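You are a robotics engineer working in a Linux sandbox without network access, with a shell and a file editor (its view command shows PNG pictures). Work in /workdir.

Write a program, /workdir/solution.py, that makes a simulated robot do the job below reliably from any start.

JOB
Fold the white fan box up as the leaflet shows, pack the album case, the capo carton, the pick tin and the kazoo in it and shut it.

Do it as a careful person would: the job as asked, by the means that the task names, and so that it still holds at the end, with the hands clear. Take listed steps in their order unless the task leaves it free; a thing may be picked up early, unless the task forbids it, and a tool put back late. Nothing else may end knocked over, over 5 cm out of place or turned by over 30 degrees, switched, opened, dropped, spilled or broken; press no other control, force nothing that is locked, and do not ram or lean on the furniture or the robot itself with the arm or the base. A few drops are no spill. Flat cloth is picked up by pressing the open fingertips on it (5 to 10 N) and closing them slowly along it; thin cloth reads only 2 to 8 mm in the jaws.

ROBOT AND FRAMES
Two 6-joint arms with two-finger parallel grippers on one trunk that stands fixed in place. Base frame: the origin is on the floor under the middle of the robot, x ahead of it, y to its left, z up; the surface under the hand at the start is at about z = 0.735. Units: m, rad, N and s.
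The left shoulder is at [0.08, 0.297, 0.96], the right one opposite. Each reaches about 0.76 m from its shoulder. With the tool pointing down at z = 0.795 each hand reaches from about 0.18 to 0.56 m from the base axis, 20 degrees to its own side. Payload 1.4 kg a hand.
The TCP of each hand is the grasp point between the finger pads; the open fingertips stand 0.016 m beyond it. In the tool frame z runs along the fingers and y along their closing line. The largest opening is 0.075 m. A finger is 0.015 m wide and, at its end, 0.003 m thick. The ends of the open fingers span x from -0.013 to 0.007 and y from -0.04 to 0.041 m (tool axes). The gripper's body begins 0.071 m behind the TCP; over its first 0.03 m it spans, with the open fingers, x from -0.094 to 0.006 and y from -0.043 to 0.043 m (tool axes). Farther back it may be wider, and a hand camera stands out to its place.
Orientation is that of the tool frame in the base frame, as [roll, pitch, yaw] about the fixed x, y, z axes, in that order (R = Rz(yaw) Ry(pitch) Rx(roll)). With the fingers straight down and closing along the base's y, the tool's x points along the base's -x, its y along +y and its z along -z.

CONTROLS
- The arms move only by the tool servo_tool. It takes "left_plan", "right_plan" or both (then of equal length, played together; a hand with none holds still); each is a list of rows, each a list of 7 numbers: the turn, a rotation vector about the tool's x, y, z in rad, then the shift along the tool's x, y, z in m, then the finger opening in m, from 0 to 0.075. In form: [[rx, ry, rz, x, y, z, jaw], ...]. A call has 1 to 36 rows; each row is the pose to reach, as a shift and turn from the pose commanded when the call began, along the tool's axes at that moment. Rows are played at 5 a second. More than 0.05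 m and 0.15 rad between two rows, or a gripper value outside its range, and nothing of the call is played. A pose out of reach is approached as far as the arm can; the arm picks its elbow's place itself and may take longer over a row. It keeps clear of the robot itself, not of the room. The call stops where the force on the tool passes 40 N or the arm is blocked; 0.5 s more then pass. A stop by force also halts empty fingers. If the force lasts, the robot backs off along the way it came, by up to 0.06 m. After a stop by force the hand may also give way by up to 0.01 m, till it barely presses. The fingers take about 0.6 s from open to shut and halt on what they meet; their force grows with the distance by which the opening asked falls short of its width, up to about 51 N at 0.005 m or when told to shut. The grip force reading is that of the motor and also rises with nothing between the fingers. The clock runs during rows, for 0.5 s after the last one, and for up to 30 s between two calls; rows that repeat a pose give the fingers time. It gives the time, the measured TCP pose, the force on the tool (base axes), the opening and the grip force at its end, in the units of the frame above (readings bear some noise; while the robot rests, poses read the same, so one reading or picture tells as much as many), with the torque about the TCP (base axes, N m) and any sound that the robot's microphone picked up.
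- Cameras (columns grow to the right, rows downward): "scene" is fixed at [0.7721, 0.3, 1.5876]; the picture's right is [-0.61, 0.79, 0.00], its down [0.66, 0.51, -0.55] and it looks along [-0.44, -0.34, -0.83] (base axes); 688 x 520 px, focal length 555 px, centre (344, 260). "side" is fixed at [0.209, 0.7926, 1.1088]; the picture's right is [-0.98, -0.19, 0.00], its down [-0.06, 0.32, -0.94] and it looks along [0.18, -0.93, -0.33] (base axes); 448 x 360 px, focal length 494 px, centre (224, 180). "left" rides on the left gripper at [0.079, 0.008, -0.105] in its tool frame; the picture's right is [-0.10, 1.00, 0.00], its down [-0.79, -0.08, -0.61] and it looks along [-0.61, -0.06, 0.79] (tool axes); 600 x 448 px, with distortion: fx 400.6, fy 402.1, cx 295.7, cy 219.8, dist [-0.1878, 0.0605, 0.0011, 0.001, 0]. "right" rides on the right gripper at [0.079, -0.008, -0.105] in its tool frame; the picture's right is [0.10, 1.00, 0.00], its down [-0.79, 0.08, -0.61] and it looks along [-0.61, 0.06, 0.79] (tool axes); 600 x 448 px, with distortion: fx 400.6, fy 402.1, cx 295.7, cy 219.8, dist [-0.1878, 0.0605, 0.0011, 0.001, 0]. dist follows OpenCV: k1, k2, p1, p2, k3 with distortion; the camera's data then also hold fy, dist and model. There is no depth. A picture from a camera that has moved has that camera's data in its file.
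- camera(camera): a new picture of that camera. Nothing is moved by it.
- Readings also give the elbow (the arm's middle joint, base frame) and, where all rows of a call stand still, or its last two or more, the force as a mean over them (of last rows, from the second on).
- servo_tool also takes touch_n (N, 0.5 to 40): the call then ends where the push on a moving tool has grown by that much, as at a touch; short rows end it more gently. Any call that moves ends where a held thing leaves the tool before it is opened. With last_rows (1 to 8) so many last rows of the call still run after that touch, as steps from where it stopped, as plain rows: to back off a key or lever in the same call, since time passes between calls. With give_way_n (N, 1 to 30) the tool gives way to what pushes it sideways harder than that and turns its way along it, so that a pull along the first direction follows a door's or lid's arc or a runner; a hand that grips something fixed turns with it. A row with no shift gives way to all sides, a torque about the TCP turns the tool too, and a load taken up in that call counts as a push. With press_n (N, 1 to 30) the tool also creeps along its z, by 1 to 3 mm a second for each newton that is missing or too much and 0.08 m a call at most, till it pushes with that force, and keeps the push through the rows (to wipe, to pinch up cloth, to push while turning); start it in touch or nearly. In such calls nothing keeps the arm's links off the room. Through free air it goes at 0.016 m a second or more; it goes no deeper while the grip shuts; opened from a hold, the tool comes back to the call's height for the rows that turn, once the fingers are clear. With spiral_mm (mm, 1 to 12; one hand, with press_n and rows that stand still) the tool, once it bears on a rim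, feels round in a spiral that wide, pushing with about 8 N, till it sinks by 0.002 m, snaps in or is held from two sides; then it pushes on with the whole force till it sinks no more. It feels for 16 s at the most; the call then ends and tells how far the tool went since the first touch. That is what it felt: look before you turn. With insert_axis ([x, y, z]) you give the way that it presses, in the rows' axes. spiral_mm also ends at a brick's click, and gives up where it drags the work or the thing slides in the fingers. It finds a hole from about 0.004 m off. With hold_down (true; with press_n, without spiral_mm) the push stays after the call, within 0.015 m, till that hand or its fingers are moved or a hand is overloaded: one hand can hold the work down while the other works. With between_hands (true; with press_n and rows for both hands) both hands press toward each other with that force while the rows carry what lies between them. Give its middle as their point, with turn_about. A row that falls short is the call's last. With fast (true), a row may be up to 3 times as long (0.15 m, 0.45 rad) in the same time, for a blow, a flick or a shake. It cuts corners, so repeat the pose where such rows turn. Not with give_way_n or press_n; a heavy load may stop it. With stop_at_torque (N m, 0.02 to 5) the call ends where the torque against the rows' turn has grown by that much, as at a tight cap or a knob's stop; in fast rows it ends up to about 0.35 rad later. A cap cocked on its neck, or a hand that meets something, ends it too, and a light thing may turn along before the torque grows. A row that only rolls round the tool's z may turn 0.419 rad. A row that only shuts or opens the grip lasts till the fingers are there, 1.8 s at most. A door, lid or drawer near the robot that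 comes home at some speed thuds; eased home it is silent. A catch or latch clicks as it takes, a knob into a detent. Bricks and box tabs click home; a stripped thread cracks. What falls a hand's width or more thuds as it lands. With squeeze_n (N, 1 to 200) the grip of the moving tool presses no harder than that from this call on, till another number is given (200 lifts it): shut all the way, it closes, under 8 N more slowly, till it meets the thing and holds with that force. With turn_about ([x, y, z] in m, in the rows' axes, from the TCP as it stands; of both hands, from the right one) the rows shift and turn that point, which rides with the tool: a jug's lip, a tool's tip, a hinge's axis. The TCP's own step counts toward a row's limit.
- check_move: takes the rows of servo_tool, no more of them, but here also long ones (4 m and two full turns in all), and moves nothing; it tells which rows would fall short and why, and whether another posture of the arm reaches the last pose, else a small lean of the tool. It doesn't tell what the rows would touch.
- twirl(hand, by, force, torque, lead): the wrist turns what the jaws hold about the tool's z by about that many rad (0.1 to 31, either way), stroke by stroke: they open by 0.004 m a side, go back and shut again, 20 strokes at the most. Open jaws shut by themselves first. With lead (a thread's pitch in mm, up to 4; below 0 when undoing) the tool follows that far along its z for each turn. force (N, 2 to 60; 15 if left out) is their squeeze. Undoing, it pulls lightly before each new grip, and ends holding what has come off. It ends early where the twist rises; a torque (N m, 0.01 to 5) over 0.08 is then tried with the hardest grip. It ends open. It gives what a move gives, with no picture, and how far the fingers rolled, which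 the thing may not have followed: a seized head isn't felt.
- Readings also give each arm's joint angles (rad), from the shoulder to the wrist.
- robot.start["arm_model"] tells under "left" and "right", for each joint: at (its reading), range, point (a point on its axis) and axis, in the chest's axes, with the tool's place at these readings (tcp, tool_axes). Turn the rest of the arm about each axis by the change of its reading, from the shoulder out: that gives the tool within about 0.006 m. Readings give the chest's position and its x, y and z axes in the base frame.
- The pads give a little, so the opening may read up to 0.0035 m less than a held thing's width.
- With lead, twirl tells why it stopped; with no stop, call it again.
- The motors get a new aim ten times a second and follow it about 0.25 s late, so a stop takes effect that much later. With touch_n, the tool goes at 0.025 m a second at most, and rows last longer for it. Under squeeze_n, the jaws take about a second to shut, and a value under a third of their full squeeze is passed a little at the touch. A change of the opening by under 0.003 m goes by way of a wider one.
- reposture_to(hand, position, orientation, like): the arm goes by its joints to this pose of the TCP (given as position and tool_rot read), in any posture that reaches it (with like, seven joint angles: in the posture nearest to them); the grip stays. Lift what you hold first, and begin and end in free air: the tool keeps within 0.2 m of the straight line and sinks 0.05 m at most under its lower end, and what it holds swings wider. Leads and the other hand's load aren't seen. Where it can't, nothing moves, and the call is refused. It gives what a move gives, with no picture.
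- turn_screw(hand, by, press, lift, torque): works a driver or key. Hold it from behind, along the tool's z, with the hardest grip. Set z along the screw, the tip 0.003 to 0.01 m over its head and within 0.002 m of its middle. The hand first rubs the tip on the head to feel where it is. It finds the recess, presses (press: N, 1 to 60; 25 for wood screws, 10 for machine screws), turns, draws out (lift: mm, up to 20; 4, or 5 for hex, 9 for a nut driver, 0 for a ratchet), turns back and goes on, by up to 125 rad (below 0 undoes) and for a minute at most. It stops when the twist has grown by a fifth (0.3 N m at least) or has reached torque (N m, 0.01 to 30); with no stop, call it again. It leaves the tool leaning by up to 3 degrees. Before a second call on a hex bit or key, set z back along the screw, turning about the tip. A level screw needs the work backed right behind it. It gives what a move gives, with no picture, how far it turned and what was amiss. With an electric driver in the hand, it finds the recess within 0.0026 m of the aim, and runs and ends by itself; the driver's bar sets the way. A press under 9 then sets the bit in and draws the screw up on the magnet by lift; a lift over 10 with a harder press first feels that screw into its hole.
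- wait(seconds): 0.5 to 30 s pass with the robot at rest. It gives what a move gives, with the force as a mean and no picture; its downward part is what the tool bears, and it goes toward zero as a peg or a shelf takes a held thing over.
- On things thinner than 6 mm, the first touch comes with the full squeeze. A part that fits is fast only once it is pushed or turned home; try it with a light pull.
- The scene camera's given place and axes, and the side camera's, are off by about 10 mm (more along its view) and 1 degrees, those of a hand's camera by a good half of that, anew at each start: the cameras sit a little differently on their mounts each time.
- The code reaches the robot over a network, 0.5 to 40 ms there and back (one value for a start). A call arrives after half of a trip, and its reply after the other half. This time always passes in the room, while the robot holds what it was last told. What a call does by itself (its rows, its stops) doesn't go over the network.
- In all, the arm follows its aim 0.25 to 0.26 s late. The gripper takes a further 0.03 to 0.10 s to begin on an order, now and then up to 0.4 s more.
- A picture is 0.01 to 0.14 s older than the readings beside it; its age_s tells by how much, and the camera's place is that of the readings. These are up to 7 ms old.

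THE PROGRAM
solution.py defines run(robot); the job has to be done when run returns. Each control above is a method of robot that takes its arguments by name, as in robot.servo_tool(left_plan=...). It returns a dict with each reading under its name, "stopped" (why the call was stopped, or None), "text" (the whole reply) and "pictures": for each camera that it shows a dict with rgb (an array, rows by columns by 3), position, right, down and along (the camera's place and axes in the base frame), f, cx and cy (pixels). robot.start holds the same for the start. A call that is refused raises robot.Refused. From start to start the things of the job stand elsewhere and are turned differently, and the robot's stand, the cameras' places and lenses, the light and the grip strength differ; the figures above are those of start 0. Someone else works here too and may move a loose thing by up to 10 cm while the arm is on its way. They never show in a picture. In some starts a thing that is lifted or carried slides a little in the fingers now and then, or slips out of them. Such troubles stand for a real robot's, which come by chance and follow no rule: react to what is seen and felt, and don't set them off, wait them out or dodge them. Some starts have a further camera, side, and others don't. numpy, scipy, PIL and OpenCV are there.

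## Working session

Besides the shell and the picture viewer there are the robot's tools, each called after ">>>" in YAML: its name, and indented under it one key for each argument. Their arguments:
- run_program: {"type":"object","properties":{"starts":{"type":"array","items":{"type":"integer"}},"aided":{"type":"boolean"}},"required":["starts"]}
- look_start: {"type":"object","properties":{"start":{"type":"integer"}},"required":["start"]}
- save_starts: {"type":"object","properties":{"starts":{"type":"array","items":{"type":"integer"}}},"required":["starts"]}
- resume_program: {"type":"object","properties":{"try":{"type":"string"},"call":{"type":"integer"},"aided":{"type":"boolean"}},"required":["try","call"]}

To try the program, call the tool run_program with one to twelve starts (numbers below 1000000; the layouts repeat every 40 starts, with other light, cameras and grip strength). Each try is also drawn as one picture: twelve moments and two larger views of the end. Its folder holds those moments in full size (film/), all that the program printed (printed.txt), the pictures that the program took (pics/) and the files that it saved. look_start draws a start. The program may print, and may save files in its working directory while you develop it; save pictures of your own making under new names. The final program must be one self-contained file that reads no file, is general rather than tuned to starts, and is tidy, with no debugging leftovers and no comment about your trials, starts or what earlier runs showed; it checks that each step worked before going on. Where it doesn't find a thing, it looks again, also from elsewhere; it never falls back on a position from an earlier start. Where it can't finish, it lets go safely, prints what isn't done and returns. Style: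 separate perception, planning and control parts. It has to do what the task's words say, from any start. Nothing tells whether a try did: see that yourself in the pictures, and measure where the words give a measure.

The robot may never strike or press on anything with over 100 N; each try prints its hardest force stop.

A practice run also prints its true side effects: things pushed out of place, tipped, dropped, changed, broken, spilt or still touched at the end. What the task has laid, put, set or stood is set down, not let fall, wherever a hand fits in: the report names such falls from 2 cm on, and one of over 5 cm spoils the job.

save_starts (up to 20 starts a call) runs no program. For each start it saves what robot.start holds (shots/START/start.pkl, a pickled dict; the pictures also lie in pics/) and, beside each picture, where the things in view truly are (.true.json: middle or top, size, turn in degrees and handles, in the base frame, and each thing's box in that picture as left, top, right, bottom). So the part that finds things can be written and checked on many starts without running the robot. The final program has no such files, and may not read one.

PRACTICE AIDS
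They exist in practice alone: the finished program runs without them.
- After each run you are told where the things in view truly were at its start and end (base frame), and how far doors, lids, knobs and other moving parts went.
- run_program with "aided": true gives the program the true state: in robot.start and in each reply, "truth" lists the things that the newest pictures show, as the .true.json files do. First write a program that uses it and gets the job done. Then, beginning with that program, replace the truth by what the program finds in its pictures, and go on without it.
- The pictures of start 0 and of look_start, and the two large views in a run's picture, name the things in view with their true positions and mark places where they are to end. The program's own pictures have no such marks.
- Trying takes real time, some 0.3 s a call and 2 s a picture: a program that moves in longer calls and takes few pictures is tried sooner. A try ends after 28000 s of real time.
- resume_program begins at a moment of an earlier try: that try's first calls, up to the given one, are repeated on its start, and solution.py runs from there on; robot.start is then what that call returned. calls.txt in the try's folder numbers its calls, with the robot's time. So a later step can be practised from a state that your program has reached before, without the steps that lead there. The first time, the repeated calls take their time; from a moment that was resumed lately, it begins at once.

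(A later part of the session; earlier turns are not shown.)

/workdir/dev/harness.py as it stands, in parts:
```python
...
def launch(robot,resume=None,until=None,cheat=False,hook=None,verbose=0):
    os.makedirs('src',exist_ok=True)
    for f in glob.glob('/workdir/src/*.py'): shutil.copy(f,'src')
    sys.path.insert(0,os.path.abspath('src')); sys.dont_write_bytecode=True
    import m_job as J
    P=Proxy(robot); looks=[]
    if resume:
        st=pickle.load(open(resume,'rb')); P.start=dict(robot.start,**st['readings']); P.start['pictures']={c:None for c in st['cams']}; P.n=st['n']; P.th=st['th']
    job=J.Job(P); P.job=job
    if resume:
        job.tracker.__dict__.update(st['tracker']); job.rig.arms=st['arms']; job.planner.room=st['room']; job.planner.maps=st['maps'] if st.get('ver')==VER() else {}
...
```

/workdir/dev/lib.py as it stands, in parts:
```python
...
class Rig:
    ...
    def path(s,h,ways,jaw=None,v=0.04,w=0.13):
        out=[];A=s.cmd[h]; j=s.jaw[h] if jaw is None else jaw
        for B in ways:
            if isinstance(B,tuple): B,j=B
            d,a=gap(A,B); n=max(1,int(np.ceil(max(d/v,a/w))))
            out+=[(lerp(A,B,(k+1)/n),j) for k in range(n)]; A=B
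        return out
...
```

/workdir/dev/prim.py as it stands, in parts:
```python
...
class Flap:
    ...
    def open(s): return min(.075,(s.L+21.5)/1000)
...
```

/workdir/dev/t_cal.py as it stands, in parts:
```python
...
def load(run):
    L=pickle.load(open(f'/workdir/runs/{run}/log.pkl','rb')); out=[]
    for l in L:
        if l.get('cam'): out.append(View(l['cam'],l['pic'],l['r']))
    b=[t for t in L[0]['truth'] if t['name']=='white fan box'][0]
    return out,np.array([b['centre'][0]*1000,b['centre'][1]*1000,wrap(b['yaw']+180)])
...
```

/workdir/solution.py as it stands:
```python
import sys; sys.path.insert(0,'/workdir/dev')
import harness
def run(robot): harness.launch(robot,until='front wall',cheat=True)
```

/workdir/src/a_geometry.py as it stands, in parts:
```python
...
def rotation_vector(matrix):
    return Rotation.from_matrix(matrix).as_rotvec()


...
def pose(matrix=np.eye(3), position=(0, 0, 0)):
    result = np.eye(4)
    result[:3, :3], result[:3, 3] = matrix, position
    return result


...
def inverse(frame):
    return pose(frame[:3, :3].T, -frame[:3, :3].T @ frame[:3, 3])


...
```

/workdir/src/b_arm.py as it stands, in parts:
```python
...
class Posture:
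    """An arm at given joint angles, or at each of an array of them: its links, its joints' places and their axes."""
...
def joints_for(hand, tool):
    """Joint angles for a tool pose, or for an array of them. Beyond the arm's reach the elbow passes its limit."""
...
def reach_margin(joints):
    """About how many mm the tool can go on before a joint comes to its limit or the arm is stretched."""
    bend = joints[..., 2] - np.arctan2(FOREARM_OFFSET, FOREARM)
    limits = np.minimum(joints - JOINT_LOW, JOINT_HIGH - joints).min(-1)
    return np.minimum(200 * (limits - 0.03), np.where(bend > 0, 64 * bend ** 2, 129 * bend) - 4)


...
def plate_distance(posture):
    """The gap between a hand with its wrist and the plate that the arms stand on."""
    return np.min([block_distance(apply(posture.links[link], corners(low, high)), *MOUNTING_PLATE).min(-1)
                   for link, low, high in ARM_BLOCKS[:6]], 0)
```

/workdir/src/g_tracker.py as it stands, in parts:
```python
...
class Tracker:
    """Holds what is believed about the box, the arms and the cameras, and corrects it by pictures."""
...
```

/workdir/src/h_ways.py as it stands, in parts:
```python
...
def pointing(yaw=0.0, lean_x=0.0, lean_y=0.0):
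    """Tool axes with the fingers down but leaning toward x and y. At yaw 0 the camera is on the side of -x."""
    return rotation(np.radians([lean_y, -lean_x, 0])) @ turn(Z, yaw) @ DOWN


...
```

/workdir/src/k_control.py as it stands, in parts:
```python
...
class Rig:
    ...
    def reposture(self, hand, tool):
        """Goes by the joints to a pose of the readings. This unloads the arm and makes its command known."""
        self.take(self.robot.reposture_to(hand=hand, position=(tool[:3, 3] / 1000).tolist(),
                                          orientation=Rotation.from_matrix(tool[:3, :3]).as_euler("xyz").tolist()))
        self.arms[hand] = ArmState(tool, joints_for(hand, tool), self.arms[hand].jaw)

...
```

```bash
cd /workdir; cat src/h_ways.py src/j_planner.py src/k_control.py
```

```text
from c_box import *
from b_arm import *
# ======================================================================================================================
# Planning: paths of a hand
# ======================================================================================================================

DOWN = np.diag([-1.0, 1.0, -1.0])
SHUT = 2.0


@dataclass
class Way:
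    """A point of a hand's path. What is left out stays as it was at the point before."""
    tool: np.ndarray = None
    pushes: list = None       # pairs of a force and the point of the tool that exerts it
    jaw: float = None
    rows: int = 0             # 0: as many as the stride needs
    stride: float = 30.0
    gliding: bool = False     # the opening changes row by row, not at once

    def wrench(self, tool):
        """Force and moment about the TCP."""
        return sum((np.r_[force, cross(tool[:3, :3] @ point, force)] for force, point in self.pushes), np.zeros(6))


def turned_wrench(frames, wrenches):
    axes = np.swapaxes(frames[..., :3, :3], -1, -2)
    return np.concatenate([wrenches[..., :3] @ axes, wrenches[..., 3:] @ axes], -1)


def path_rows(ways, tool, wrench, jaw):
    """The pose, wrench and opening of each row of a path that begins in the given state."""
    rows = []
    for way in ways:
        next_tool = tool if way.tool is None else way.tool
        next_wrench = wrench if way.pushes is None else way.wrench(next_tool)
        next_jaw = jaw if way.jaw is None else way.jaw
        distance, angle = separation(tool, next_tool)
        count = way.rows or int(np.ceil(max(distance / way.stride, angle / 6, length((next_wrench - wrench)[:3]) / 4, 1)))
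        for share in np.arange(1, count + 1) / count:
            rows.append((between(tool, next_tool, share), wrench + share * (next_wrench - wrench),
                         jaw + share * (next_jaw - jaw) if way.gliding else next_jaw))
        tool, wrench, jaw = next_tool, next_wrench, next_jaw
    return rows


def path_points(ways):
    """The poses, wrenches and openings at the points of a path, as arrays."""
    rows = path_rows([replace(way, rows=1) for way in ways], ways[0].tool, np.zeros(6), SHUT)
    return [np.array(values) for values in zip(*rows)]


def pointing(yaw=0.0, lean_x=0.0, lean_y=0.0):
    """Tool axes with the fingers down but leaning toward x and y. At yaw 0 the camera is on the side of -x."""
    return rotation(np.radians([lean_y, -lean_x, 0])) @ turn(Z, yaw) @ DOWN


def placed(axes, contact, point):
    """The tool pose with these axes whose contact point lies at the point."""
    return pose(axes, np.asarray(point, float) - axes @ contact)


def raised(way, height, **options):
    return Way(shifted(way.tool, height * Z), **options)


@dataclass
class Stance:
    """A hand that works in the upright x-z plane of a frame, with its closing line in that plane.

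    facing is the side, along the frame's y, to which the fingers widen; the camera is on the other one.
    lean points the fingers toward that side, out of the plane; a tilt points them toward x, within it.
    """
    hand: str
    frame: np.ndarray
    facing: int
    lean: float = 0.0

    def tip(self, offset=0.0):
        """The point of the fingertips that comes down first, this far from their middle toward x."""
        return np.array([np.interp(self.lean, [-3, 3], [-8, 6]), -self.facing * offset, TIP_Z])

    def way(self, x, z, tilt, contact, force=None, **options):
        axes = turn(Y, -tilt) @ turn(Z, 90 * self.facing) @ DOWN @ turn(Y, -self.lean)
        if force is not None:
            options["pushes"] = [self.push(*force, contact)]
        return Way(self.frame @ placed(axes, contact, (x, 0, z)), **options)

    def push(self, x, z, contact):
        return self.frame[:3, :3] @ [x, 0, z], contact

    def locate(self, tool, contact):
        """x and z of a point of the tool."""
        return apply(inverse(self.frame) @ tool, contact)[::2]


def crease_frame(name, along, folds):
    """The frame on a panel's crease, with x into the unfolded panel, in the box frame. along is its u or v."""
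    panel = PANELS[name]
    origin = np.where(np.equal(panel.outward, 0), along, panel.crease)
    parent = panel_frames(np.eye(4), folds).get(panel.parent, np.eye(4))
    return parent @ pose(turn(Z, angle_of(*panel.outward)), (*origin, 0))


def lengthwise(hand, u, lean):
    """A stance whose x is the box's v, with the camera toward the near side."""
    return Stance(hand, pose(turn(Z, 90), (u, 0, 0)), -1, lean)


def polar(radius, degrees):
    return radius * np.array([cos(degrees), sin(degrees)])
from g_tracker import *
from i_styles import *
# ======================================================================================================================
# Planning: which hand does a step in which style, where the box must be for it, and how the hands get there
# ======================================================================================================================

AMPLE = 25.0       # mm of margin beyond which more is of no use
PLACES = grid(np.arange(270, 571, 25), np.arange(-345, -19, 25), np.arange(-40, 31, 10))
PARKED = {hand: pose(DOWN, (270, 390 * SIDE[hand], 1000)) for hand in HANDS}

WALLS_UP = {"far wall": 77, "near wall": 77}
EARS = ("near back ear", "far back ear", "far front ear", "near front ear")
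EARS_IN = {**WALLS_UP, **dict.fromkeys(EARS, 84)}
FRONT_UP = {**EARS_IN, "front wall": 45, "wall top": 3, "inner wall": 3}
TRAY = {"far wall": 89, "near wall": 89, "front wall": 92, "wall top": 82, "inner wall": 96, **dict.fromkeys(EARS, 87)}
TILTED = {**TRAY, "base": 34}
WINGS_UP = {"far wing": 90, "near wing": 90, "flap": 66}
OPEN_BOX = {**TRAY, **WINGS_UP, "back wall": 34}


@dataclass
class Task:
    """A step with the state of the folds at it. A team has a list of parts to choose from for each hand in it."""
    name: str
    folds: dict
    teams: list


def folding_task(kind, name, folds):
    alongs = {"wall": (-20, 25, -50), "wing": (-220,), "flap": (-10, 30, -40)}[name.split()[-1]]
    lean_cost = {Lifter: 0.5, Bender: 0.15, Overfolder: 0.5}[kind]
    parts = [kind(name, Stance(hand, crease_frame(name, along, folds), facing, lean), lean_cost * abs(lean) + order)
             for hand in HANDS for order, along in enumerate(alongs) for facing in (-1, 1) for lean in (0, 10, 20, -10)]
    return Task(f"{kind.__name__} {name}", folds, [[parts]])


def pressers(hand, spots, force, away):
    """Parts that hold the box down, with the hand leaning away along v from the other one."""
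    return [Presser(hand, spot, pointing(yaw, lean_u, -away * lean_v), force, 0.05 * lean_u + 0.03 * abs(yaw))
            for spot in spots for yaw in (0, -30 * away) for lean_u in (5, 20) for lean_v in (20, 35)]


def ear_task(name):
    teams = []
    for hand, spots, away in (("right", ((-20, 180), (40, 180)), 1), ("left", ((0, -150), (0, -220)), -1)):
        sweepers = [Sweeper(hand, name, pointing(yaw, lean_u, lean_v))
                    for yaw, lean_u, lean_v in grid(range(-135, 136, 45), (-10, 0, 12, 24), away * np.array([-12, 0, 12, 24]))]
        teams.append([sorted(sweepers, key=lambda part: part.cost)[:45], pressers(OTHER[hand], spots, 12, away)])
    return Task("Sweeper " + name, WALLS_UP, teams)


def wall_holders(folds):
    frame = crease_frame("near wall", -40, folds)
    return [WallHolder("near wall", folds["near wall"], Stance("right", frame, -1, lean), 0.2 * abs(lean - 33))
            for lean in (33, 25, 40)]


def front_stances(spots, leans=(18, 10, 26, 34)):
    """Stances of the left hand at the front wall, with their costs."""
    return [(lengthwise("left", u, lean), 0.3 * abs(lean - leans[0]) + 0.05 * abs(u - spots[0]))
            for u in spots for lean in leans]


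def carrying_task(folds):
    pinchers = [Pincher(name, folds[name], Stance(hand, crease_frame(name, along, folds), facing, lean), 0.1 * abs(lean))
                for name in PANEL_REACH if 60 < folds.get(name, 0) < 100 and name != "flap"
                for along in ((-25, 25) if "wall" in name else (-220,))
                for hand in HANDS for facing in (-1, 1) for lean in (0, 15, 30, -15)]
    draggers = [Dragger(hand, (0, v), pointing(yaw), 9) for hand in HANDS for v in (0, -70) for yaw in (-90, 0, 90)]
    return Task("carry", folds, [[pinchers or draggers]])


def looking_task(hand, yaw, lean_u, lean_v, v, height, folds):
    parts = [Looker(hand, (u, v + more_v), pointing(yaw + more_yaw, lean_u + 10 * more_lean, lean_v - 8 * SIDE[hand] * more_lean),
                    height + more_height, abs(u) / 25 + abs(more_v) / 20 + 2 * more_lean + more_height / 20 + abs(more_yaw) / 10)
             for u, more_v, more_lean, more_height, more_yaw in grid((-60, 0, 60), (-80, 0, 80), (0, 2), (0, 70), (-30, 0, 30))]
    return Task("look", folds, [[parts]])


def make_tasks():
    """The tasks of each stage of the job."""
    stages = {}
    for name in WALLS_UP:
        stages[name] = [folding_task(Lifter, name, {}), folding_task(Bender, name, {})]
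    for name in EARS:
        stages[name] = [ear_task(name)]
    stages["front wall"] = [Task("Scooper", EARS_IN, [
        [[Scooper(*stance) for stance in front_stances((10, -15))], wall_holders(EARS_IN)]])]
    stages["inner wall"] = [
        Task("Roller", FRONT_UP, [[[Roller(*stance) for stance in front_stances((10, -10))], wall_holders(FRONT_UP)]]),
        Task("TopPresser", TRAY, [[[TopPresser(stance, tilt, cost + 0.3 * abs(tilt))
                                    for stance, cost in front_stances((0,)) for tilt in (0, -12)]]])]
    back_holders = [Presser("right", (u, -112), pointing(yaw, lean_u, 33), 13, 0.1 * abs(lean_u - 15))
                    for u in (-5, 30) for yaw in (0, 25) for lean_u in (5, 15, 25)]
    stages["back wall"] = [Task("Tilter", TRAY, [[[Tilter(*stance) for stance in front_stances((-40, -10))], back_holders]])]
    for name in ("near wing", "far wing", "flap"):
        kinds = (Lifter, Bender, Overfolder) if "wing" in name else (Lifter, Bender)
        stages[name] = [folding_task(kind, name, {**TILTED, **WINGS_UP}) for kind in kinds]
    stages["tray"] = [Task("Leveller", {**TILTED, **WINGS_UP}, [[[Leveller(*stance) for stance in front_stances((-30, 0))]]])]
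    lid_pushers = [LidPusher(lengthwise("right", 5, lean), 0.3 * abs(lean - 20)) for lean in (20, 10, 30)]
    stages["lid"] = [Task("Tucker", OPEN_BOX, [[[Tucker(stance, -45, cost) for stance, cost in front_stances((0,))], lid_pushers]])]
    return stages


def hand_points(opening):
    return np.vstack([finger_points(opening, -1)[:4], finger_points(opening, 1)[:4],
                      *(corners(*block) for block in hand_blocks(opening))])


def gap_to_card(tools, jaws, card):
    """For each tool pose in the box frame, the gap from the gripper, above its fingers, to the card and the table."""
    gaps = []
    for tool, jaw in zip(tools, jaws):
        local, blocks = within(tool, card), hand_blocks(jaw)
        gaps.append(min(min(block_distance(local, *block).min(), apply(tool, corners(*block))[:, 2].min() - CARD)
                        for block in blocks))
    return np.array(gaps)


class Planner:
    def __init__(self, tracker):
        self.tracker, self.room = tracker, None
        self.stages = make_tasks()
        self.previews, self.maps = {}, {}

    def preview(self, task, part):
        """A part's poses, wrenches and openings, and its gap to the parts of the box that it has to leave alone."""
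        if part not in self.previews:
            tools, wrenches, jaws = path_points(part.preview())
            self.previews[part] = tools, wrenches, jaws, gap_to_card(tools, jaws, card_points(task.folds, part.works)).min()
        return self.previews[part]

    def postures(self, task, part, frames):
        """A part's true and commanded postures for each of an array of box frames."""
        tools, wrenches, _, _ = self.preview(task, part)
        posture = Posture(part.hand, joints_for(part.hand, frames[:, None] @ tools))
        torques = posture.torques(turned_wrench(frames, wrenches))
        errors = self.tracker.belief[part.hand + " joints"]
        return posture, Posture(part.hand, posture.joints - errors + torques * JOINT_GIVE), torques

    def margins(self, task, part, frames):
        """By how many mm, up to AMPLE, a part keeps within all limits, for each of an array of box frames."""
        tools, _, jaws, gap = self.preview(task, part)
        readings = joints_for(part.hand, frames[:, None] @ tools) - self.tracker.belief[part.hand + " joints"]
        margins = np.minimum(reach_margin(readings).min(1), min(AMPLE, 3 * (gap - 3)))
        for point in part.footing:
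            margins = np.minimum(margins, apply(frames, point)[:, 0] - self.room.edge)
        hopeful = margins > -15
        if hopeful.any():
            posture, commanded, torques = self.postures(task, part, frames[hopeful])
            points = apply(posture.tool, np.array([hand_points(jaw) for jaw in jaws]))
            margins[hopeful] = np.min([
                margins[hopeful], reach_margin(commanded.joints).min(1) + 5,
                np.minimum(plate_distance(posture), plate_distance(commanded)).min(1) - 10,
                (3000 - np.abs(torques[..., 3:]).max((1, 2))) / 30, 1.5 * (self.room.clearance(points).min((1, 2)) - 4)], 0)
        return margins

    @staticmethod
    def worth(margins, cost):
        """Styles are told apart by their cost only where there is room for that."""
        return np.where(margins > 0, margins * AMPLE / (AMPLE + cost), margins)

    def room_margins(self, folds, frames):
        """The same for the box itself, which has to lie on the table, clear of everything."""
        points = apply(frames, card_points(folds)[::2])
        balance = apply(frames, np.array([(0, 20, 0), (0, -170, 0)]))[..., 0].min(1) - self.room.edge - 20
        return np.min([2 * self.room.clearance(points).min(1), block_distance(points, *MOUNTING_PLATE).min(1),
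                       balance, np.full(len(frames), AMPLE)], 0)

    def hopes(self, task):
        """For each of PLACES, a task's worth if the arms were never in each other's way."""
        if task.name not in self.maps:
            frames = on_table(PLACES)
            worths = self.room_margins(task.folds, frames)
            free = worths > 0
            teams = [np.min([np.max([self.worth(self.margins(task, part, frames[free]), part.cost) for part in parts], 0)
                             for parts in team], 0) for team in task.teams]
            worths[free] = np.minimum(worths[free], np.max(teams, 0))
            self.maps[task.name] = worths
        return self.maps[task.name]

    def gap_between(self, task, parts, frame):
        """The least gap between the arms while they play two parts together."""
        both = [self.postures(task, part, frame[None])[:2] for part in parts]
        count = max(posture.joints.shape[1] for posture, _ in both)
        moments = [np.vstack([one.joints[0, np.minimum(np.arange(count), one.joints.shape[1] - 1)] for one in postures])
                   for postures in both]
        return arm_distance(*(Posture(part.hand, joints) for part, joints in zip(parts, moments))).min()

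    def choose(self, task, frames, extra_cost=lambda part: 0.0):
        """The worth of the best parts for a task that is done at each of these box frames, and those parts."""
        options = []
        for team in task.teams:
            ranks = [sorted(((self.worth(self.margins(task, part, frames).min(), part.cost + extra_cost(part)), part)
                             for part in parts), key=lambda rank: -rank[0])[:12] for parts in team]
            options += [(min(worths), sum(worths), parts) for worths, parts in (zip(*c) for c in itertools.product(*ranks))]
        best = (-np.inf, ())
        for worth, _, parts in sorted(options, key=lambda option: option[:2], reverse=True)[:60]:
            if worth <= best[0]:
                break
            if len(parts) == 2:
                worth = min(worth, 2 * (self.gap_between(task, parts, frames[0]) - 12))
            best = max(best, (worth, parts), key=lambda option: option[0])
        return best

    def rate(self, tasks, place):
        return min(self.choose(task, on_table([place]))[0] for task in tasks)

    def best_place(self, tasks, later, folds):
        """The worth and the place of the box, folded as it is, that is best for tasks and good for the later stages."""
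        worths = np.min([self.room_margins(folds, on_table(PLACES))] + [self.hopes(task) for task in tasks], 0)
        gains, lasting = -0.005 * np.linalg.norm((PLACES - self.tracker.belief["box"]) * [1, 1, 4], axis=1), worths
        for stage in later:
            lasting = np.min([lasting] + [self.hopes(task) for task in stage], 0)
            gains += 0.2 * np.clip(lasting, 0, 15)
        best = (-np.inf, -np.inf, None)
        for index in np.argsort(-(worths + gains))[:12]:
            if worths[index] + gains[index] <= best[0]:
                break
            worth = min(worths[index], self.rate(tasks, PLACES[index]))
            best = max(best, (worth + gains[index], worth, PLACES[index]), key=lambda option: option[0])
        return best[1:]

    def plan_carry(self, goal, folds, extra_cost):
        """The part that slides the box farthest toward the goal, and the places on its way."""
        task, start = carrying_task(folds), self.tracker.belief["box"]
        for share in (1.0, 0.75, 0.5, 0.25):
            places = np.linspace(start, start + share * (goal - start), 5)
            worth, parts = self.choose(task, on_table(places), extra_cost)
            if worth > 2:
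                return parts[0], places
        return None, None

    def route(self, posture, goal, other, opening):
        """The least gap and the poses of a way by the joints that bows up as far as needed to keep clear."""
        end = joints_for(posture.hand, goal)
        count = 2 + int(np.abs(end - posture.joints).max() / 0.1)
        shares = np.linspace(0, 1, count + 1)[:, None]
        card = apply(self.tracker.box, card_points(self.tracker.folds))
        blade = ((-40, -opening / 2 - 10, -54), (6, opening / 2 + 10, TIP_Z))
        best = (-np.inf, None)
        for bow in (0, 0.08, 0.18, 0.3, 0.5):
            joints = posture.joints + shares * (end - posture.joints)
            joints[:, 1:3] -= bow * np.minimum(1, 4 * np.minimum(shares, 1 - shares)) * [0.6, 0.6]
            way = Posture(posture.hand, joints)
            points, local = apply(way.tool, hand_points(opening)), within(way.tool, card)
            gaps = np.array([
                plate_distance(way), arm_distance(way, other), self.room.clearance(points).min(1),
                points[..., 2].min(1) - TABLE_Z - 25, reach_margin(joints) + 25,
                np.min([block_distance(local, *block).min(1) for block in hand_blocks(opening) + [blade]], 0)])
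            gap = (gaps - np.minimum(gaps[:, [0, -1]].min(1) - 2, 30)[:, None]).min()
            if gap > best[0] + 2:
                best = (gap, way.tool[1:])
            if gap >= 0:
                break
        return best
from g_tracker import *
from h_ways import *
# ======================================================================================================================
# Control
# ======================================================================================================================

ROWS_A_CALL = 36
FULL_SQUEEZE = 200


class Interrupted(Exception):
    """A move ended before its last row."""


@dataclass
class ArmState:
    command: np.ndarray        # the pose last sent to the arm
    joints: np.ndarray         # the readings that it is meant to give
    jaw: float
    heading: np.ndarray = field(default_factory=lambda: np.zeros(6))   # for each joint, the way it last went
    wrench: np.ndarray = field(default_factory=lambda: np.zeros(6))
    in_step: bool = True       # whether the command is known


class Rig:
    """Moves the soft arms to true poses: it allows for their errors, their friction and the loads that they bear."""

    def __init__(self, robot, tracker):
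        self.robot, self.tracker = robot, tracker
        self.readings = robot.start
        self.heard = ""
        self.arms = {hand: self.resting(hand, in_step=False) for hand in HANDS}

    def resting(self, hand, in_step=True):
        tool = tool_reading(self.readings, hand)
        return ArmState(tool, joints_for(hand, tool), min(self.width(hand), WIDEST), in_step=in_step)

    def width(self, hand):
        return 1000 * self.readings[hand + "_width"]

    def grip_force(self, hand):
        return self.readings[hand + "_grip_force"]

    def aimed(self, hand):
        return true_posture(self.tracker.belief, hand, self.arms[hand].joints)

    def measured(self, hand):
        """The true pose of the tool, by the readings and the load."""
        posture = true_posture(self.tracker.belief, hand, joints_for(hand, tool_reading(self.readings, hand)))
        return Posture(hand, posture.joints - JOINT_FLEX * posture.torques(self.arms[hand].wrench)).tool

    def view(self, camera):
        return View(camera, self.robot.camera(camera=camera)["pictures"][camera], self.readings)

    def take(self, reply):
        self.readings = reply
        self.heard += "".join(line for line in reply["text"].splitlines() if "heard" in line)

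    def wait(self, seconds):
        self.take(self.robot.wait(seconds=seconds))

    def reposture(self, hand, tool):
        """Goes by the joints to a pose of the readings. This unloads the arm and makes its command known."""
        self.take(self.robot.reposture_to(hand=hand, position=(tool[:3, 3] / 1000).tolist(),
                                          orientation=Rotation.from_matrix(tool[:3, :3]).as_euler("xyz").tolist()))
        self.arms[hand] = ArmState(tool, joints_for(hand, tool), self.arms[hand].jaw)

    def commands(self, hand, frame, ways):
        """The command, the opening and the largest joint step for each row of a path in a frame."""
        if not self.arms[hand].in_step:
            self.reposture(hand, tool_reading(self.readings, hand))
        arm, back = self.arms[hand], inverse(frame)
        rows = path_rows(ways, back @ self.aimed(hand).tool, turned_wrench(back, arm.wrench), arm.jaw)
        commands = []
        for tool, wrench, jaw in rows:
            posture = Posture(hand, joints_for(hand, frame @ tool))
            joints = readings_for(self.tracker.belief, posture)
            arm.heading = np.clip(arm.heading + (joints - arm.joints) / np.radians(0.15), -1, 1)
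            arm.joints, arm.wrench, arm.jaw = joints, turned_wrench(frame, wrench), jaw
            lead = posture.friction_band() * arm.heading + posture.torques(arm.wrench) * JOINT_GIVE
            commands.append((joints + lead, jaw, 0.06 if length(wrench[:3]) > 7 else 0.13))
        return commands

    def move(self, paths, frame=np.eye(4), squeeze=None):
        """Plays paths, given by hand in a frame, together."""
        commands = {hand: self.commands(hand, frame, ways) for hand, ways in paths.items()}
        last = {hand: self.arms[hand].command for hand in paths}
        rows = []
        for number in range(max(map(len, commands.values()))):
            goals, count = {}, 1
            for hand, steps in commands.items():
                joints, jaw, largest = steps[min(number, len(steps) - 1)]
                goals[hand] = Posture(hand, joints).tool, jaw
                distance, angle = separation(last[hand], goals[hand][0])
                turned = np.abs(joints - joints_for(hand, last[hand])) * [1, 1, 1, 0.7, 0.7, 0.5]
                count = max(count, int(np.ceil(max(distance / 48, angle / 8.3, turned.max() / largest))))
            rows += [{hand: (between(last[hand], tool, share), jaw) for hand, (tool, jaw) in goals.items()}
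                     for share in np.arange(1, count + 1) / count]
            last = {hand: tool for hand, (tool, _) in goals.items()}
        for start in range(0, len(rows), ROWS_A_CALL):
            self.play(rows[start:start + ROWS_A_CALL], squeeze)

    def play(self, rows, squeeze):
        options = {} if squeeze is None else {"squeeze_n": squeeze}
        for hand in rows[0]:
            steps = [(inverse(self.arms[hand].command) @ row[hand][0], row[hand][1]) for row in rows]
            options[hand + "_plan"] = [[*rotation_vector(step[:3, :3]).tolist(), *(step[:3, 3] / 1000).tolist(),
                                        float(np.clip(jaw, 0, WIDEST)) / 1000] for step, jaw in steps]
            self.arms[hand].command = rows[-1][hand][0]
        self.take(self.robot.servo_tool(**options))
        fell_short = "out of reach" in self.readings["text"]
        if self.readings["stopped"] or fell_short:
            for hand in rows[0]:
                self.arms[hand] = self.resting(hand, in_step=not fell_short)
            raise Interrupted(self.readings["stopped"] or "a pose was out of reach")
```

```bash
cd /workdir; cat src/a_geometry.py src/b_arm.py src/c_box.py
```

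```text
"""Folds the white fan box, packs the four goods into it and shuts it.

Lengths are in mm, forces in N, joint angles in rad and all other angles in degrees.
The box frame has its origin on the table under the middle of the box's base, u (x) toward the far side wall,
v (y) toward the front wall and z up.

Parts: geometry, models (arm, box, goods), perception, planning, control, skills and the job itself.
"""
import itertools
from dataclasses import dataclass, field, replace

import cv2
import numpy as np
from scipy.ndimage import gaussian_filter1d, maximum_filter1d
from scipy.spatial.transform import Rotation

# ======================================================================================================================
# Geometry
# ======================================================================================================================

X, Y, Z = np.eye(3)
TABLE_Z = 735.0


class Unfinished(Exception):
    """A step of the job could not be done."""


def sin(degrees):
    return np.sin(np.radians(degrees))


def cos(degrees):
    return np.cos(np.radians(degrees))


def angle_of(x, y):
    return np.degrees(np.arctan2(y, x))


def wrap(degrees, period=360):
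    return (degrees + period / 2) % period - period / 2


def length(vector):
    return float(np.linalg.norm(vector))


def unit(vector):
    return np.asarray(vector, float) / max(length(vector), 1e-9)


def cross(a, b):
    return np.array([a[1] * b[2] - a[2] * b[1], a[2] * b[0] - a[0] * b[2], a[0] * b[1] - a[1] * b[0]])


def rotation(vector):
    """The matrix of a rotation vector in rad."""
    x, y, z = vector
    size = (x * x + y * y + z * z) ** 0.5
    skew = np.array([[0.0, -z, y], [z, 0.0, -x], [-y, x, 0.0]])
    if size < 1e-9:
        return np.eye(3) + skew
    return np.eye(3) + np.sin(size) / size * skew + (1 - np.cos(size)) / size ** 2 * skew @ skew


def rotation_vector(matrix):
    return Rotation.from_matrix(matrix).as_rotvec()


def turn(axis, degrees):
    return rotation(np.radians(degrees) * np.asarray(axis, float))


def pose(matrix=np.eye(3), position=(0, 0, 0)):
    result = np.eye(4)
    result[:3, :3], result[:3, 3] = matrix, position
    return result


def poses_about(axis, angles, position=(0, 0, 0)):
    """Frames turned about the axis with this number, for an array of angles in rad."""
    first, second = (axis + 1) % 3, (axis + 2) % 3
    result = np.zeros(np.shape(angles) + (4, 4))
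    result[..., first, first] = result[..., second, second] = np.cos(angles)
    result[..., second, first] = np.sin(angles)
    result[..., first, second] = -result[..., second, first]
    result[..., axis, axis] = result[..., 3, 3] = 1
    result[..., :3, 3] = position
    return result


def inverse(frame):
    return pose(frame[:3, :3].T, -frame[:3, :3].T @ frame[:3, 3])


def apply(frames, points):
    """Points of a frame, or of each of an array of frames, in the frame outside."""
    origins = frames[..., :3, 3]
    return points @ np.swapaxes(frames[..., :3, :3], -1, -2) + (origins[..., None, :] if np.ndim(points) > 1 else origins)


def within(frames, points):
    """The reverse of apply."""
    return (points - frames[..., None, :3, 3]) @ frames[..., :3, :3]


def shifted(frame, shift):
    """The frame moved along the base axes."""
    return pose(frame[:3, :3], frame[:3, 3] + shift)


def hinged(point, axis, degrees):
    """The motion about an axis through a point."""
    matrix = turn(axis, degrees)
    return pose(matrix, point - matrix @ point)


def on_table(places):
    """The frame, or the frames, for x, y and yaw."""
    places = np.asarray(places, float)
    return poses_about(2, np.radians(places[..., 2]), places * [1, 1, 0] + TABLE_Z * Z)


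def place_of(frame):
    """x, y and yaw of a frame."""
    return np.array([frame[0, 3], frame[1, 3], angle_of(frame[0, 0], frame[1, 0])])


def between(first, second, share):
    step = rotation_vector(first[:3, :3].T @ second[:3, :3])
    return pose(first[:3, :3] @ rotation(share * step), first[:3, 3] + share * (second[:3, 3] - first[:3, 3]))


def separation(first, second):
    """Distance and angle between two poses."""
    trace = np.trace(first[:3, :3].T @ second[:3, :3])
    return length(second[:3, 3] - first[:3, 3]), np.degrees(np.arccos(np.clip((trace - 1) / 2, -1, 1)))


def corners(low, high):
    return grid(*zip(low, high))


def block_distance(points, low, high):
    """Signed distance of points from a block along the axes."""
    outside = np.maximum(np.asarray(low) - points, points - np.asarray(high))
    return np.linalg.norm(np.maximum(outside, 0), axis=-1) + np.minimum(outside.max(-1), 0)


def grid(*axes):
    """All combinations of the values, as rows."""
    return np.stack(np.meshgrid(*axes, indexing="ij"), -1).reshape(-1, len(axes)).astype(float)
from a_geometry import *
# ======================================================================================================================
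# Model of the arms
# ======================================================================================================================

HANDS = ("left", "right")
SIDE = {"left": 1.0, "right": -1.0}
OTHER = {"left": "right", "right": "left"}
ARM_BASE = {hand: np.array([60.0, 300.0 * SIDE[hand], 960.0]) for hand in HANDS}
SHOULDER, UPPER_ARM, FOREARM, FOREARM_OFFSET, WRIST = 20.0, 264.0, 245.0, 60.0, 73.7
TOOL_OFFSET = np.array([44.0, 0.0, 166.8])
JOINT_LOW = np.array([-2.583, -1.536, 0.035, -1.536, 0.035, -2.059])
JOINT_HIGH = np.array([3.019, 2.059, 3.054, 1.536, 3.107, 2.059])
WIDEST = 75.0
TIP_Z = 16.0
FINGER_SECTIONS = np.array([(16, -8, 3), (-11, -27, 7.6), (-37, -48, 19), (-55, -85, 24)])   # z, least x, thickness

BORNE_MASSES = np.triu(np.ones((6, 6)))[:, 1:] * [1.3, 0.9, 0.45, 0.4, 0.55]  # kg of each link that each joint bears
JOINT_FLEX = np.radians([0.02, 0.02, 0.14, 0.14, 0.14, 0.14]) / 1000      # rad for each N mm that the readings miss
JOINT_GIVE = JOINT_FLEX + 1e-3 / np.array([80, 80, 80, 12, 12, 10])       # rad for each N mm in all

# Blocks that hold the arm's bodies: link, lower corner, upper corner.
ARM_BLOCKS = (
    ("tool", (-94, -50, -100), (6, 50, -71)), ("tool", (-78, -34, -145), (-10, 34, -100)),
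    ("tool", (70, -22, -130), (100, 22, -100)), ("roll", (-30, -30, -30), (30, 30, 30)),
    ("wrist", (-75, -30, 40), (-30, 30, 105)), ("wrist", (-30, -35, -30), (30, 35, 40)),
    ("forearm", (-90, -33, 0), (-30, 33, 245)), ("upper arm", (-35, -40, -30), (35, 40, 300)))
MOUNTING_PLATE = ((-120, -420, 793), (178, 420, 857))


class Posture:
    """An arm at given joint angles, or at each of an array of them: its links, its joints' places and their axes."""

    def __init__(self, hand, joints):
        self.hand, self.joints = hand, joints
        side = SIDE[hand]
        turret = poses_about(2, -side * joints[..., 0], ARM_BASE[hand])
        upper_arm = turret @ poses_about(1, joints[..., 1], SHOULDER * X)
        forearm = upper_arm @ poses_about(1, joints[..., 2], UPPER_ARM * Z)
        wrist = forearm @ poses_about(1, joints[..., 3], FOREARM * Z - FOREARM_OFFSET * X)
        roll = wrist @ poses_about(0, -side * (joints[..., 4] - np.pi / 2), WRIST * Z)
        self.tool = roll @ poses_about(2, -side * joints[..., 5]) @ pose(position=TOOL_OFFSET)
        self.links = {"upper arm": upper_arm, "forearm": forearm, "wrist": wrist, "roll": roll, "tool": self.tool}
        chain = ((turret, 2, -side), (upper_arm, 1, 1), (forearm, 1, 1), (wrist, 1, 1), (roll, 0, -side), (roll, 2, -side))
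        self.places = np.stack([frame[..., :3, 3] for frame, _, _ in chain], -2)
        self.axes = np.stack([sign * frame[..., :3, axis] for frame, axis, sign in chain], -2)

    def tool_motions(self):
        """Speed and spin of the TCP, a row for each joint."""
        return np.concatenate([np.cross(self.axes, self.tool[..., None, :3, 3] - self.places), self.axes], -1)

    def torques(self, wrench):
        """What the joints bear when the tool pushes with this force and moment about the TCP."""
        return (self.tool_motions() @ wrench[..., None])[..., 0]

    def weight_torques(self):
        """The torque of the arm's own weight on each joint, in N m."""
        places = self.places
        hand = places[..., 4:5, :] + self.tool[..., None, :3, 2] * [[20], [80]]
        centres = np.concatenate([(places[..., 1:4, :] + places[..., 2:5, :]) / 2, hand], -2)
        levers = BORNE_MASSES @ centres - BORNE_MASSES.sum(1)[:, None] * places
        return 9.81e-3 * (self.axes[..., 1] * levers[..., 0] - self.axes[..., 0] * levers[..., 1])

    def friction_band(self):
        """How far each joint stays behind its command."""
        return np.radians([0.26, 0.17, 0.55, 0.35, 0.42, 0.46] + np.abs(self.weight_torques()) * [0, 0.08, 0, 0, 0, 0])


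def joints_for(hand, tool):
    """Joint angles for a tool pose, or for an array of them. Beyond the arm's reach the elbow passes its limit."""
    side, axes = SIDE[hand], tool[..., :3, :3]
    centre = tool[..., :3, 3] - axes @ TOOL_OFFSET - ARM_BASE[hand]
    heading = np.arctan2(centre[..., 1], centre[..., 0])
    axes = poses_about(2, -heading)[..., :3, :3] @ axes
    pitch = np.arctan2(axes[..., 0, 2], axes[..., 2, 2]) % (2 * np.pi)
    swing = np.arcsin(np.clip(axes[..., 1, 2], -1, 1))
    roll = np.arctan2(axes[..., 1, 0], axes[..., 1, 1])
    out = np.hypot(centre[..., 0], centre[..., 1]) - SHOULDER - WRIST * np.sin(pitch)
    up = centre[..., 2] - WRIST * np.cos(pitch)
    forearm = np.hypot(FOREARM, FOREARM_OFFSET)
    cosine = (out ** 2 + up ** 2 - UPPER_ARM ** 2 - forearm ** 2) / (2 * UPPER_ARM * forearm)
    bend = np.arccos(np.clip(cosine, -1, 1))
    lift = np.arctan2(out, up) - np.arctan2(forearm * np.sin(bend), UPPER_ARM + forearm * np.cos(bend))
    elbow = bend + np.arctan2(FOREARM_OFFSET, FOREARM) - np.maximum(0, cosine - 1)
    return np.stack([-side * heading, lift, elbow, pitch - lift - elbow, np.pi / 2 + side * swing, -side * roll], -1)


def reach_margin(joints):
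    """About how many mm the tool can go on before a joint comes to its limit or the arm is stretched."""
    bend = joints[..., 2] - np.arctan2(FOREARM_OFFSET, FOREARM)
    limits = np.minimum(joints - JOINT_LOW, JOINT_HIGH - joints).min(-1)
    return np.minimum(200 * (limits - 0.03), np.where(bend > 0, 64 * bend ** 2, 129 * bend) - 4)


def finger_points(opening, sign, heights=FINGER_SECTIONS[:, 0]):
    """Corners of one finger, a blade that widens from its tip, in the tool frame."""
    backs, thicknesses = (np.interp(-heights, -FINGER_SECTIONS[:, 0], FINGER_SECTIONS[:, k]) for k in (1, 2))
    return np.array([(x, sign * (opening / 2 + y), z) for z, back, thickness in zip(heights, backs, thicknesses)
                     for x in (6, back) for y in (0, thickness)], float)


def hand_blocks(opening):
    """Blocks that hold a gripper from the roots of its fingers on, in the tool frame."""
    roots = ((-94, -opening / 2 - 27, -90), (-22, opening / 2 + 27, -54))
    return [roots] + [(low, high) for link, low, high in ARM_BLOCKS if link == "tool"]


def block_points(low, high, spacing):
    """Points on the edges of a block."""
    points = grid(*(np.linspace(a, b, 2 + int((b - a) / spacing)) for a, b in zip(low, high)))
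    return points[(np.isclose(points, low) | np.isclose(points, high)).sum(1) > 1]


BLOCK_POINTS = [block_points(low, high, 40) for _, low, high in ARM_BLOCKS]


def arm_distance(first, second):
    """The gap between two arms, for a pair of postures or for each of an array of pairs."""
    gaps = []
    for one, other in ((first, second), (second, first)):
        cloud = np.concatenate([apply(one.links[block[0]], points) for block, points in zip(ARM_BLOCKS, BLOCK_POINTS)], -2)
        gaps += [block_distance(within(other.links[link], cloud), low, high).min(-1) for link, low, high in ARM_BLOCKS]
    return np.min(gaps, 0)


def plate_distance(posture):
    """The gap between a hand with its wrist and the plate that the arms stand on."""
    return np.min([block_distance(apply(posture.links[link], corners(low, high)), *MOUNTING_PLATE).min(-1)
                   for link, low, high in ARM_BLOCKS[:6]], 0)
from a_geometry import *
# ======================================================================================================================
# Model of the box
# ======================================================================================================================

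CARD = 2.6
SIDE_CREASE, END_CREASE, EAR_CREASE = 91.5, 81.5, 78.2
LID_CREASE, WING_CREASE, FLAP_CREASE = -135.2, 86.8, -287.8
WALL_HEIGHT = 53.4


@dataclass
class Panel:
    """One stiff part of the blank. Its outline is given as the blank lies flat."""
    name: str
    parent: str
    crease: tuple          # a point on the crease
    outward: tuple         # from the crease into the panel
    outline: list          # counter-clockwise
    creases: tuple = ()    # for each side of the outline that is a crease: its number and the panel that turns on it
    holes: list = field(default_factory=list)

    def __post_init__(self):
        self.outline = np.array(self.outline, float)
        self.pivot = np.array([*self.crease, CARD / 2])
        self.axis = cross(np.array([*self.outward, 0.0]), Z)
        hull = cv2.convexHull(self.outline.astype(np.float32))[:, 0].astype(float)
        sides = np.roll(hull, -1, 0) - hull
        self.normals = np.column_stack([sides[:, 1], -sides[:, 0]]) / np.linalg.norm(sides, axis=1)[:, None]
        self.limits = (self.normals * hull).sum(1)

    def covers(self, points, margin=0.0):
        return (points[..., :2] @ self.normals.T < self.limits + margin).all(-1)

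    def mirrored(self, across_u, names):
        """The panel's twin on the other side of the v axis or of the u axis."""
        flip = np.array([-1, 1] if across_u else [1, -1])
        count = len(self.outline)
        return Panel(self.name.replace(*names), self.parent.replace(*names), self.crease * flip, self.outward * flip,
                     (self.outline * flip)[::-1],
                     tuple(((count - 2 - k) % count, name.replace(*names)) for k, name in self.creases))


def symmetric(half):
    """An outline from its half at u > 0."""
    return half + [(-u, v) for u, v in reversed(half)]


def make_panels():
    """The panels, each after the one it hangs on. The base and the back wall both turn on the back crease."""
    slots = [[(a, 72.1), (a, 76.5), (b, 76.5), (b, 72.1)] for a, b in ((32.1, 68.9), (-68.9, -32.1))]
    side = Panel("far wall", "base", (SIDE_CREASE, 0), (1, 0),
                 [(SIDE_CREASE, -78), (144.7, -78), (144.7, 78), (SIDE_CREASE, 78)],
                 ((0, "far back ear"), (2, "far front ear"), (3, "far wall")))
    front_ear = Panel("far front ear", "far wall", (0, EAR_CREASE), (0, 1),
                      [(94.9, EAR_CREASE), (143, EAR_CREASE), (142.4, 118.7), (132.9, 137.6), (94.9, 137.9)],
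                      ((0, "far front ear"),))
    wing = Panel("far wing", "lid", (WING_CREASE, 0), (1, 0),
                 [(WING_CREASE, -280), (131.7, -263), (131.7, -190), (129.2, -184), (122.6, -171.5), (113, -157),
                  (104.7, -148.3), (94, -141.6), (WING_CREASE, -140.8)], ((8, "far wing"),))
    far_half = [side, front_ear, front_ear.mirrored(False, ("front", "back")), wing]
    middle = [
        Panel("base", "", (0, -END_CREASE), (0, 1), symmetric([(SIDE_CREASE, -END_CREASE), (SIDE_CREASE, END_CREASE)]),
              ((0, "far wall"), (1, "front wall"), (2, "near wall"), (3, "back wall")), slots),
        Panel("front wall", "base", (0, END_CREASE), (0, 1), symmetric([(93, END_CREASE), (93, 134.5)]),
              ((1, "wall top"), (3, "front wall"))),
        Panel("wall top", "front wall", (0, 134.5), (0, 1), symmetric([(89, 134.5), (89, 141.5)]),
              ((1, "inner wall"), (3, "wall top"))),
        Panel("inner wall", "wall top", (0, 141.5), (0, 1),
              symmetric([(89, 141.5), (86, 192), (67, 192), (65, 195), (36, 195), (34, 192)]), ((11, "inner wall"),)),
        Panel("back wall", "", (0, -END_CREASE), (0, -1), symmetric([(91.5, LID_CREASE), (91.5, -END_CREASE)]),
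              ((1, "back wall"), (3, "lid"))),
        Panel("lid", "back wall", (0, LID_CREASE), (0, -1), symmetric([(87.5, FLAP_CREASE), (87.5, LID_CREASE)]),
              ((0, "far wing"), (1, "lid"), (2, "near wing"), (3, "flap"))),
        Panel("flap", "lid", (0, FLAP_CREASE), (0, -1), symmetric([(71, -332), (82, FLAP_CREASE)]), ((1, "flap"),))]
    return {panel.name: panel for panel in middle + far_half + [p.mirrored(True, ("far", "near")) for p in far_half]}


PANELS = make_panels()


def panel_frames(box, folds):
    """Where each panel is, for the box frame and the fold angles by name."""
    frames = {"": box}
    for name, panel in PANELS.items():
        frames[name] = frames[panel.parent] @ hinged(panel.pivot, panel.axis, folds.get(name, 0.0))
    del frames[""]
    return frames


def lineage(name):
    """The panels whose folding moves this one."""
    return [name] + lineage(PANELS[name].parent) if name else []


def outline_samples(outline, spacing):
    """Points along a closed outline, their outward normals and the number of the side of each."""
    points, normals, sides = [], [], []
    for number, (start, end) in enumerate(zip(outline, np.roll(outline, -1, 0))):
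        count = int(length(end - start) / spacing)
        direction = unit(end - start)
        for share in (np.arange(count) + 0.5) / max(count, 1):
            points.append([*(start + share * (end - start)), 0])
            normals.append([direction[1], -direction[0], 0])
            sides.append(number)
    return np.array(points), np.array(normals), np.array(sides)


def card_points(folds, left_out=()):
    """Points on the edges of the panels, in the box frame, but for those that turn with the ones left out."""
    return np.vstack([apply(frame, RIMS[name]) for name, frame in panel_frames(np.eye(4), folds).items()
                      if not set(left_out) & set(lineage(name))])


RIMS = {name: np.vstack([outline_samples(panel.outline, 20)[0], np.pad(panel.outline, ((0, 0), (0, 1)))])
        for name, panel in PANELS.items()}
```

```bash
cd /workdir; python - <<'E'
import pickle,sys
sys.path.insert(0,'src')
import numpy as np
np.set_printoptions(precision=3,suppress=True,linewidth=200)
import m_job
L=pickle.load(open('runs/060_start0/log.pkl','rb'))
for c in L['calls']:
    r=c['r']; print(c['n'],c['name'],r.get('right_position'),r.get('right_tool_rot'),r.get('right_joint angles'),r.get('right_elbow'))
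print(L['calls'][-1]['r']['text'])
print(L['calls'][-1]['aim'])
E
cat runs/060_start0/calls.txt | tail -3 | cut -c1-1500
```

```text
1 reposture_to [0.2706, -0.0294, 0.9487] [3.131, -0.002, -3.136] [0.813, 0.382, 0.0, 1.492, 1.262, 1.562, 0.808] [0.141, -0.214, 1.2049]
2 reposture_to [0.2741, -0.3919, 0.999] [-3.129, 0.007, 3.14] [-0.337, -0.002, 0.0, 1.749, 1.382, 1.581, -0.335] [0.0788, -0.307, 1.224]
3 camera None None None None
4 servo_tool [0.1945, -0.0754, 0.9202] [3.131, -0.002, -3.0] [0.908, 0.098, 0.0, 1.963, 1.075, 1.56, 0.766] [0.088, -0.2639, 1.2229]
5 camera None None None None
6 servo_tool [0.2766, -0.1196, 0.8745] [3.099, 0.012, -2.096] [0.719, 0.276, 0.0, 1.937, 0.93, 1.527, -0.326] [0.129, -0.2389, 1.2142]
7 camera None None None None
8 servo_tool [0.31, -0.2057, 0.8477] [-2.818, 0.046, -1.478] [0.576, -0.065, 0.0, 2.491, 0.407, 1.679, -1.096] [0.063, -0.2978, 1.223]
9 camera None None None None
10 servo_tool [0.2837, -0.2063, 0.8829] [3.131, -0.042, 2.347] [0.215, 0.056, 0.0, 2.173, 0.927, 1.531, 1.007] [0.0942, -0.2928, 1.2239]
11 camera None None None None
12 servo_tool [0.2076, -0.1924, 0.8755] [2.794, 0.061, 3.133] [0.272, -0.276, 0.0, 2.524, 0.737, 1.255, 0.295] [0.0099, -0.3142, 1.2141]
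time: 23.3
left_position: [0.271, 0.3902, 0.9993]
left_tool_rot: [-3.14, -0.009, -3.135]
left_contact_force: [0.7, 0.5, 0.7]
left_moment: [-0.02, 0.02, 0.03]
left_width: 0.0751
left_grip_force: 0.1
left_joint angles: [-0.34, 0.002, 0.0, 1.747, 1.4, 1.573, -0.333]
left_elbow: [0.0791, 0.307, 1.2241]
right_position: [0.2076, -0.1924, 0.8755]
right_tool_rot: [2.794, 0.061, 3.133]
right_contact_force: [1.5, -0.4, 0.0]
right_moment: [-0.01, 0.03, -0.03]
right_width: 0.0751
right_grip_force: 0.1
right_joint angles: [0.272, -0.276, 0.0, 2.524, 0.737, 1.255, 0.295]
right_elbow: [0.0099, -0.3142, 1.2141]
right hand out of reach, approached as far as the arm can: row 9 (row 9: the arm would meet the robot's body; short by 0.004 m and 0.052 rad)
right joints allow a turn about the tool's z of: [1.92, 0.0]
chest position: [0.0, 0.0001, 0.96]
chest axes: [[1.0, 0.0, 0.0], [0.0, 1.0, 0.0], [0.0, 0.0, 1.0]]
{'left': array([[ -1.   ,  -0.   ,  -0.006, 267.861],
       [  0.   ,   1.   ,  -0.002, 389.242],
       [  0.006,  -0.002,  -1.   , 998.627],
       [  0.   ,   0.   ,   0.   ,   1.   ]]), 'right': array([[  -0.903,   -0.416,    0.106,  185.03 ],
       [  -0.332,    0.834,    0.44 , -195.054],
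       [  -0.271,    0.363,   -0.892,  859.266],
       [   0.   ,    0.   ,    0.   ,    1.   ]])}
10 20.6 s servo_tool
11 20.7 s camera
12 23.3 s servo_tool
```

```bash
cd /workdir; cat > dev/probe.py <<'E'
import sys,pickle; sys.path.insert(0,'/workdir/src'); sys.dont_write_bytecode=True
from m_job import *
def run(robot):
    rig=Rig(robot,Tracker()); rng=np.random.default_rng(1); out=[]
    for h in HANDS: rig.reposture(h,PARKED[h])
    home=pose(DOWN,(330,-250,930)); rig.reposture('right',home)
    while len(out)<500:
        t=pose(pointing(rng.uniform(-135,135),rng.uniform(-25,40),rng.uniform(-45,45)),(rng.uniform(130,300),rng.uniform(-480,120),rng.uniform(750,980)))
        j=joints_for('right',t)
        if reach_margin(j)<3: continue
        p=Posture('right',j); d=plate_distance(p)
        if d<-15: continue
        s=inverse(home)@t
        try: r=robot.check_move(right_plan=[[*rotation_vector(s[:3,:3]).tolist(),*(s[:3,3]/1000).tolist(),.075]])
        except robot.Refused as e: r={'text':'REF '+str(e)}
        out.append((t,r['text']))
    pickle.dump(out,open('probe.pkl','wb'))
E
cp dev/probe.py solution.py
```

```text
(no output)
```

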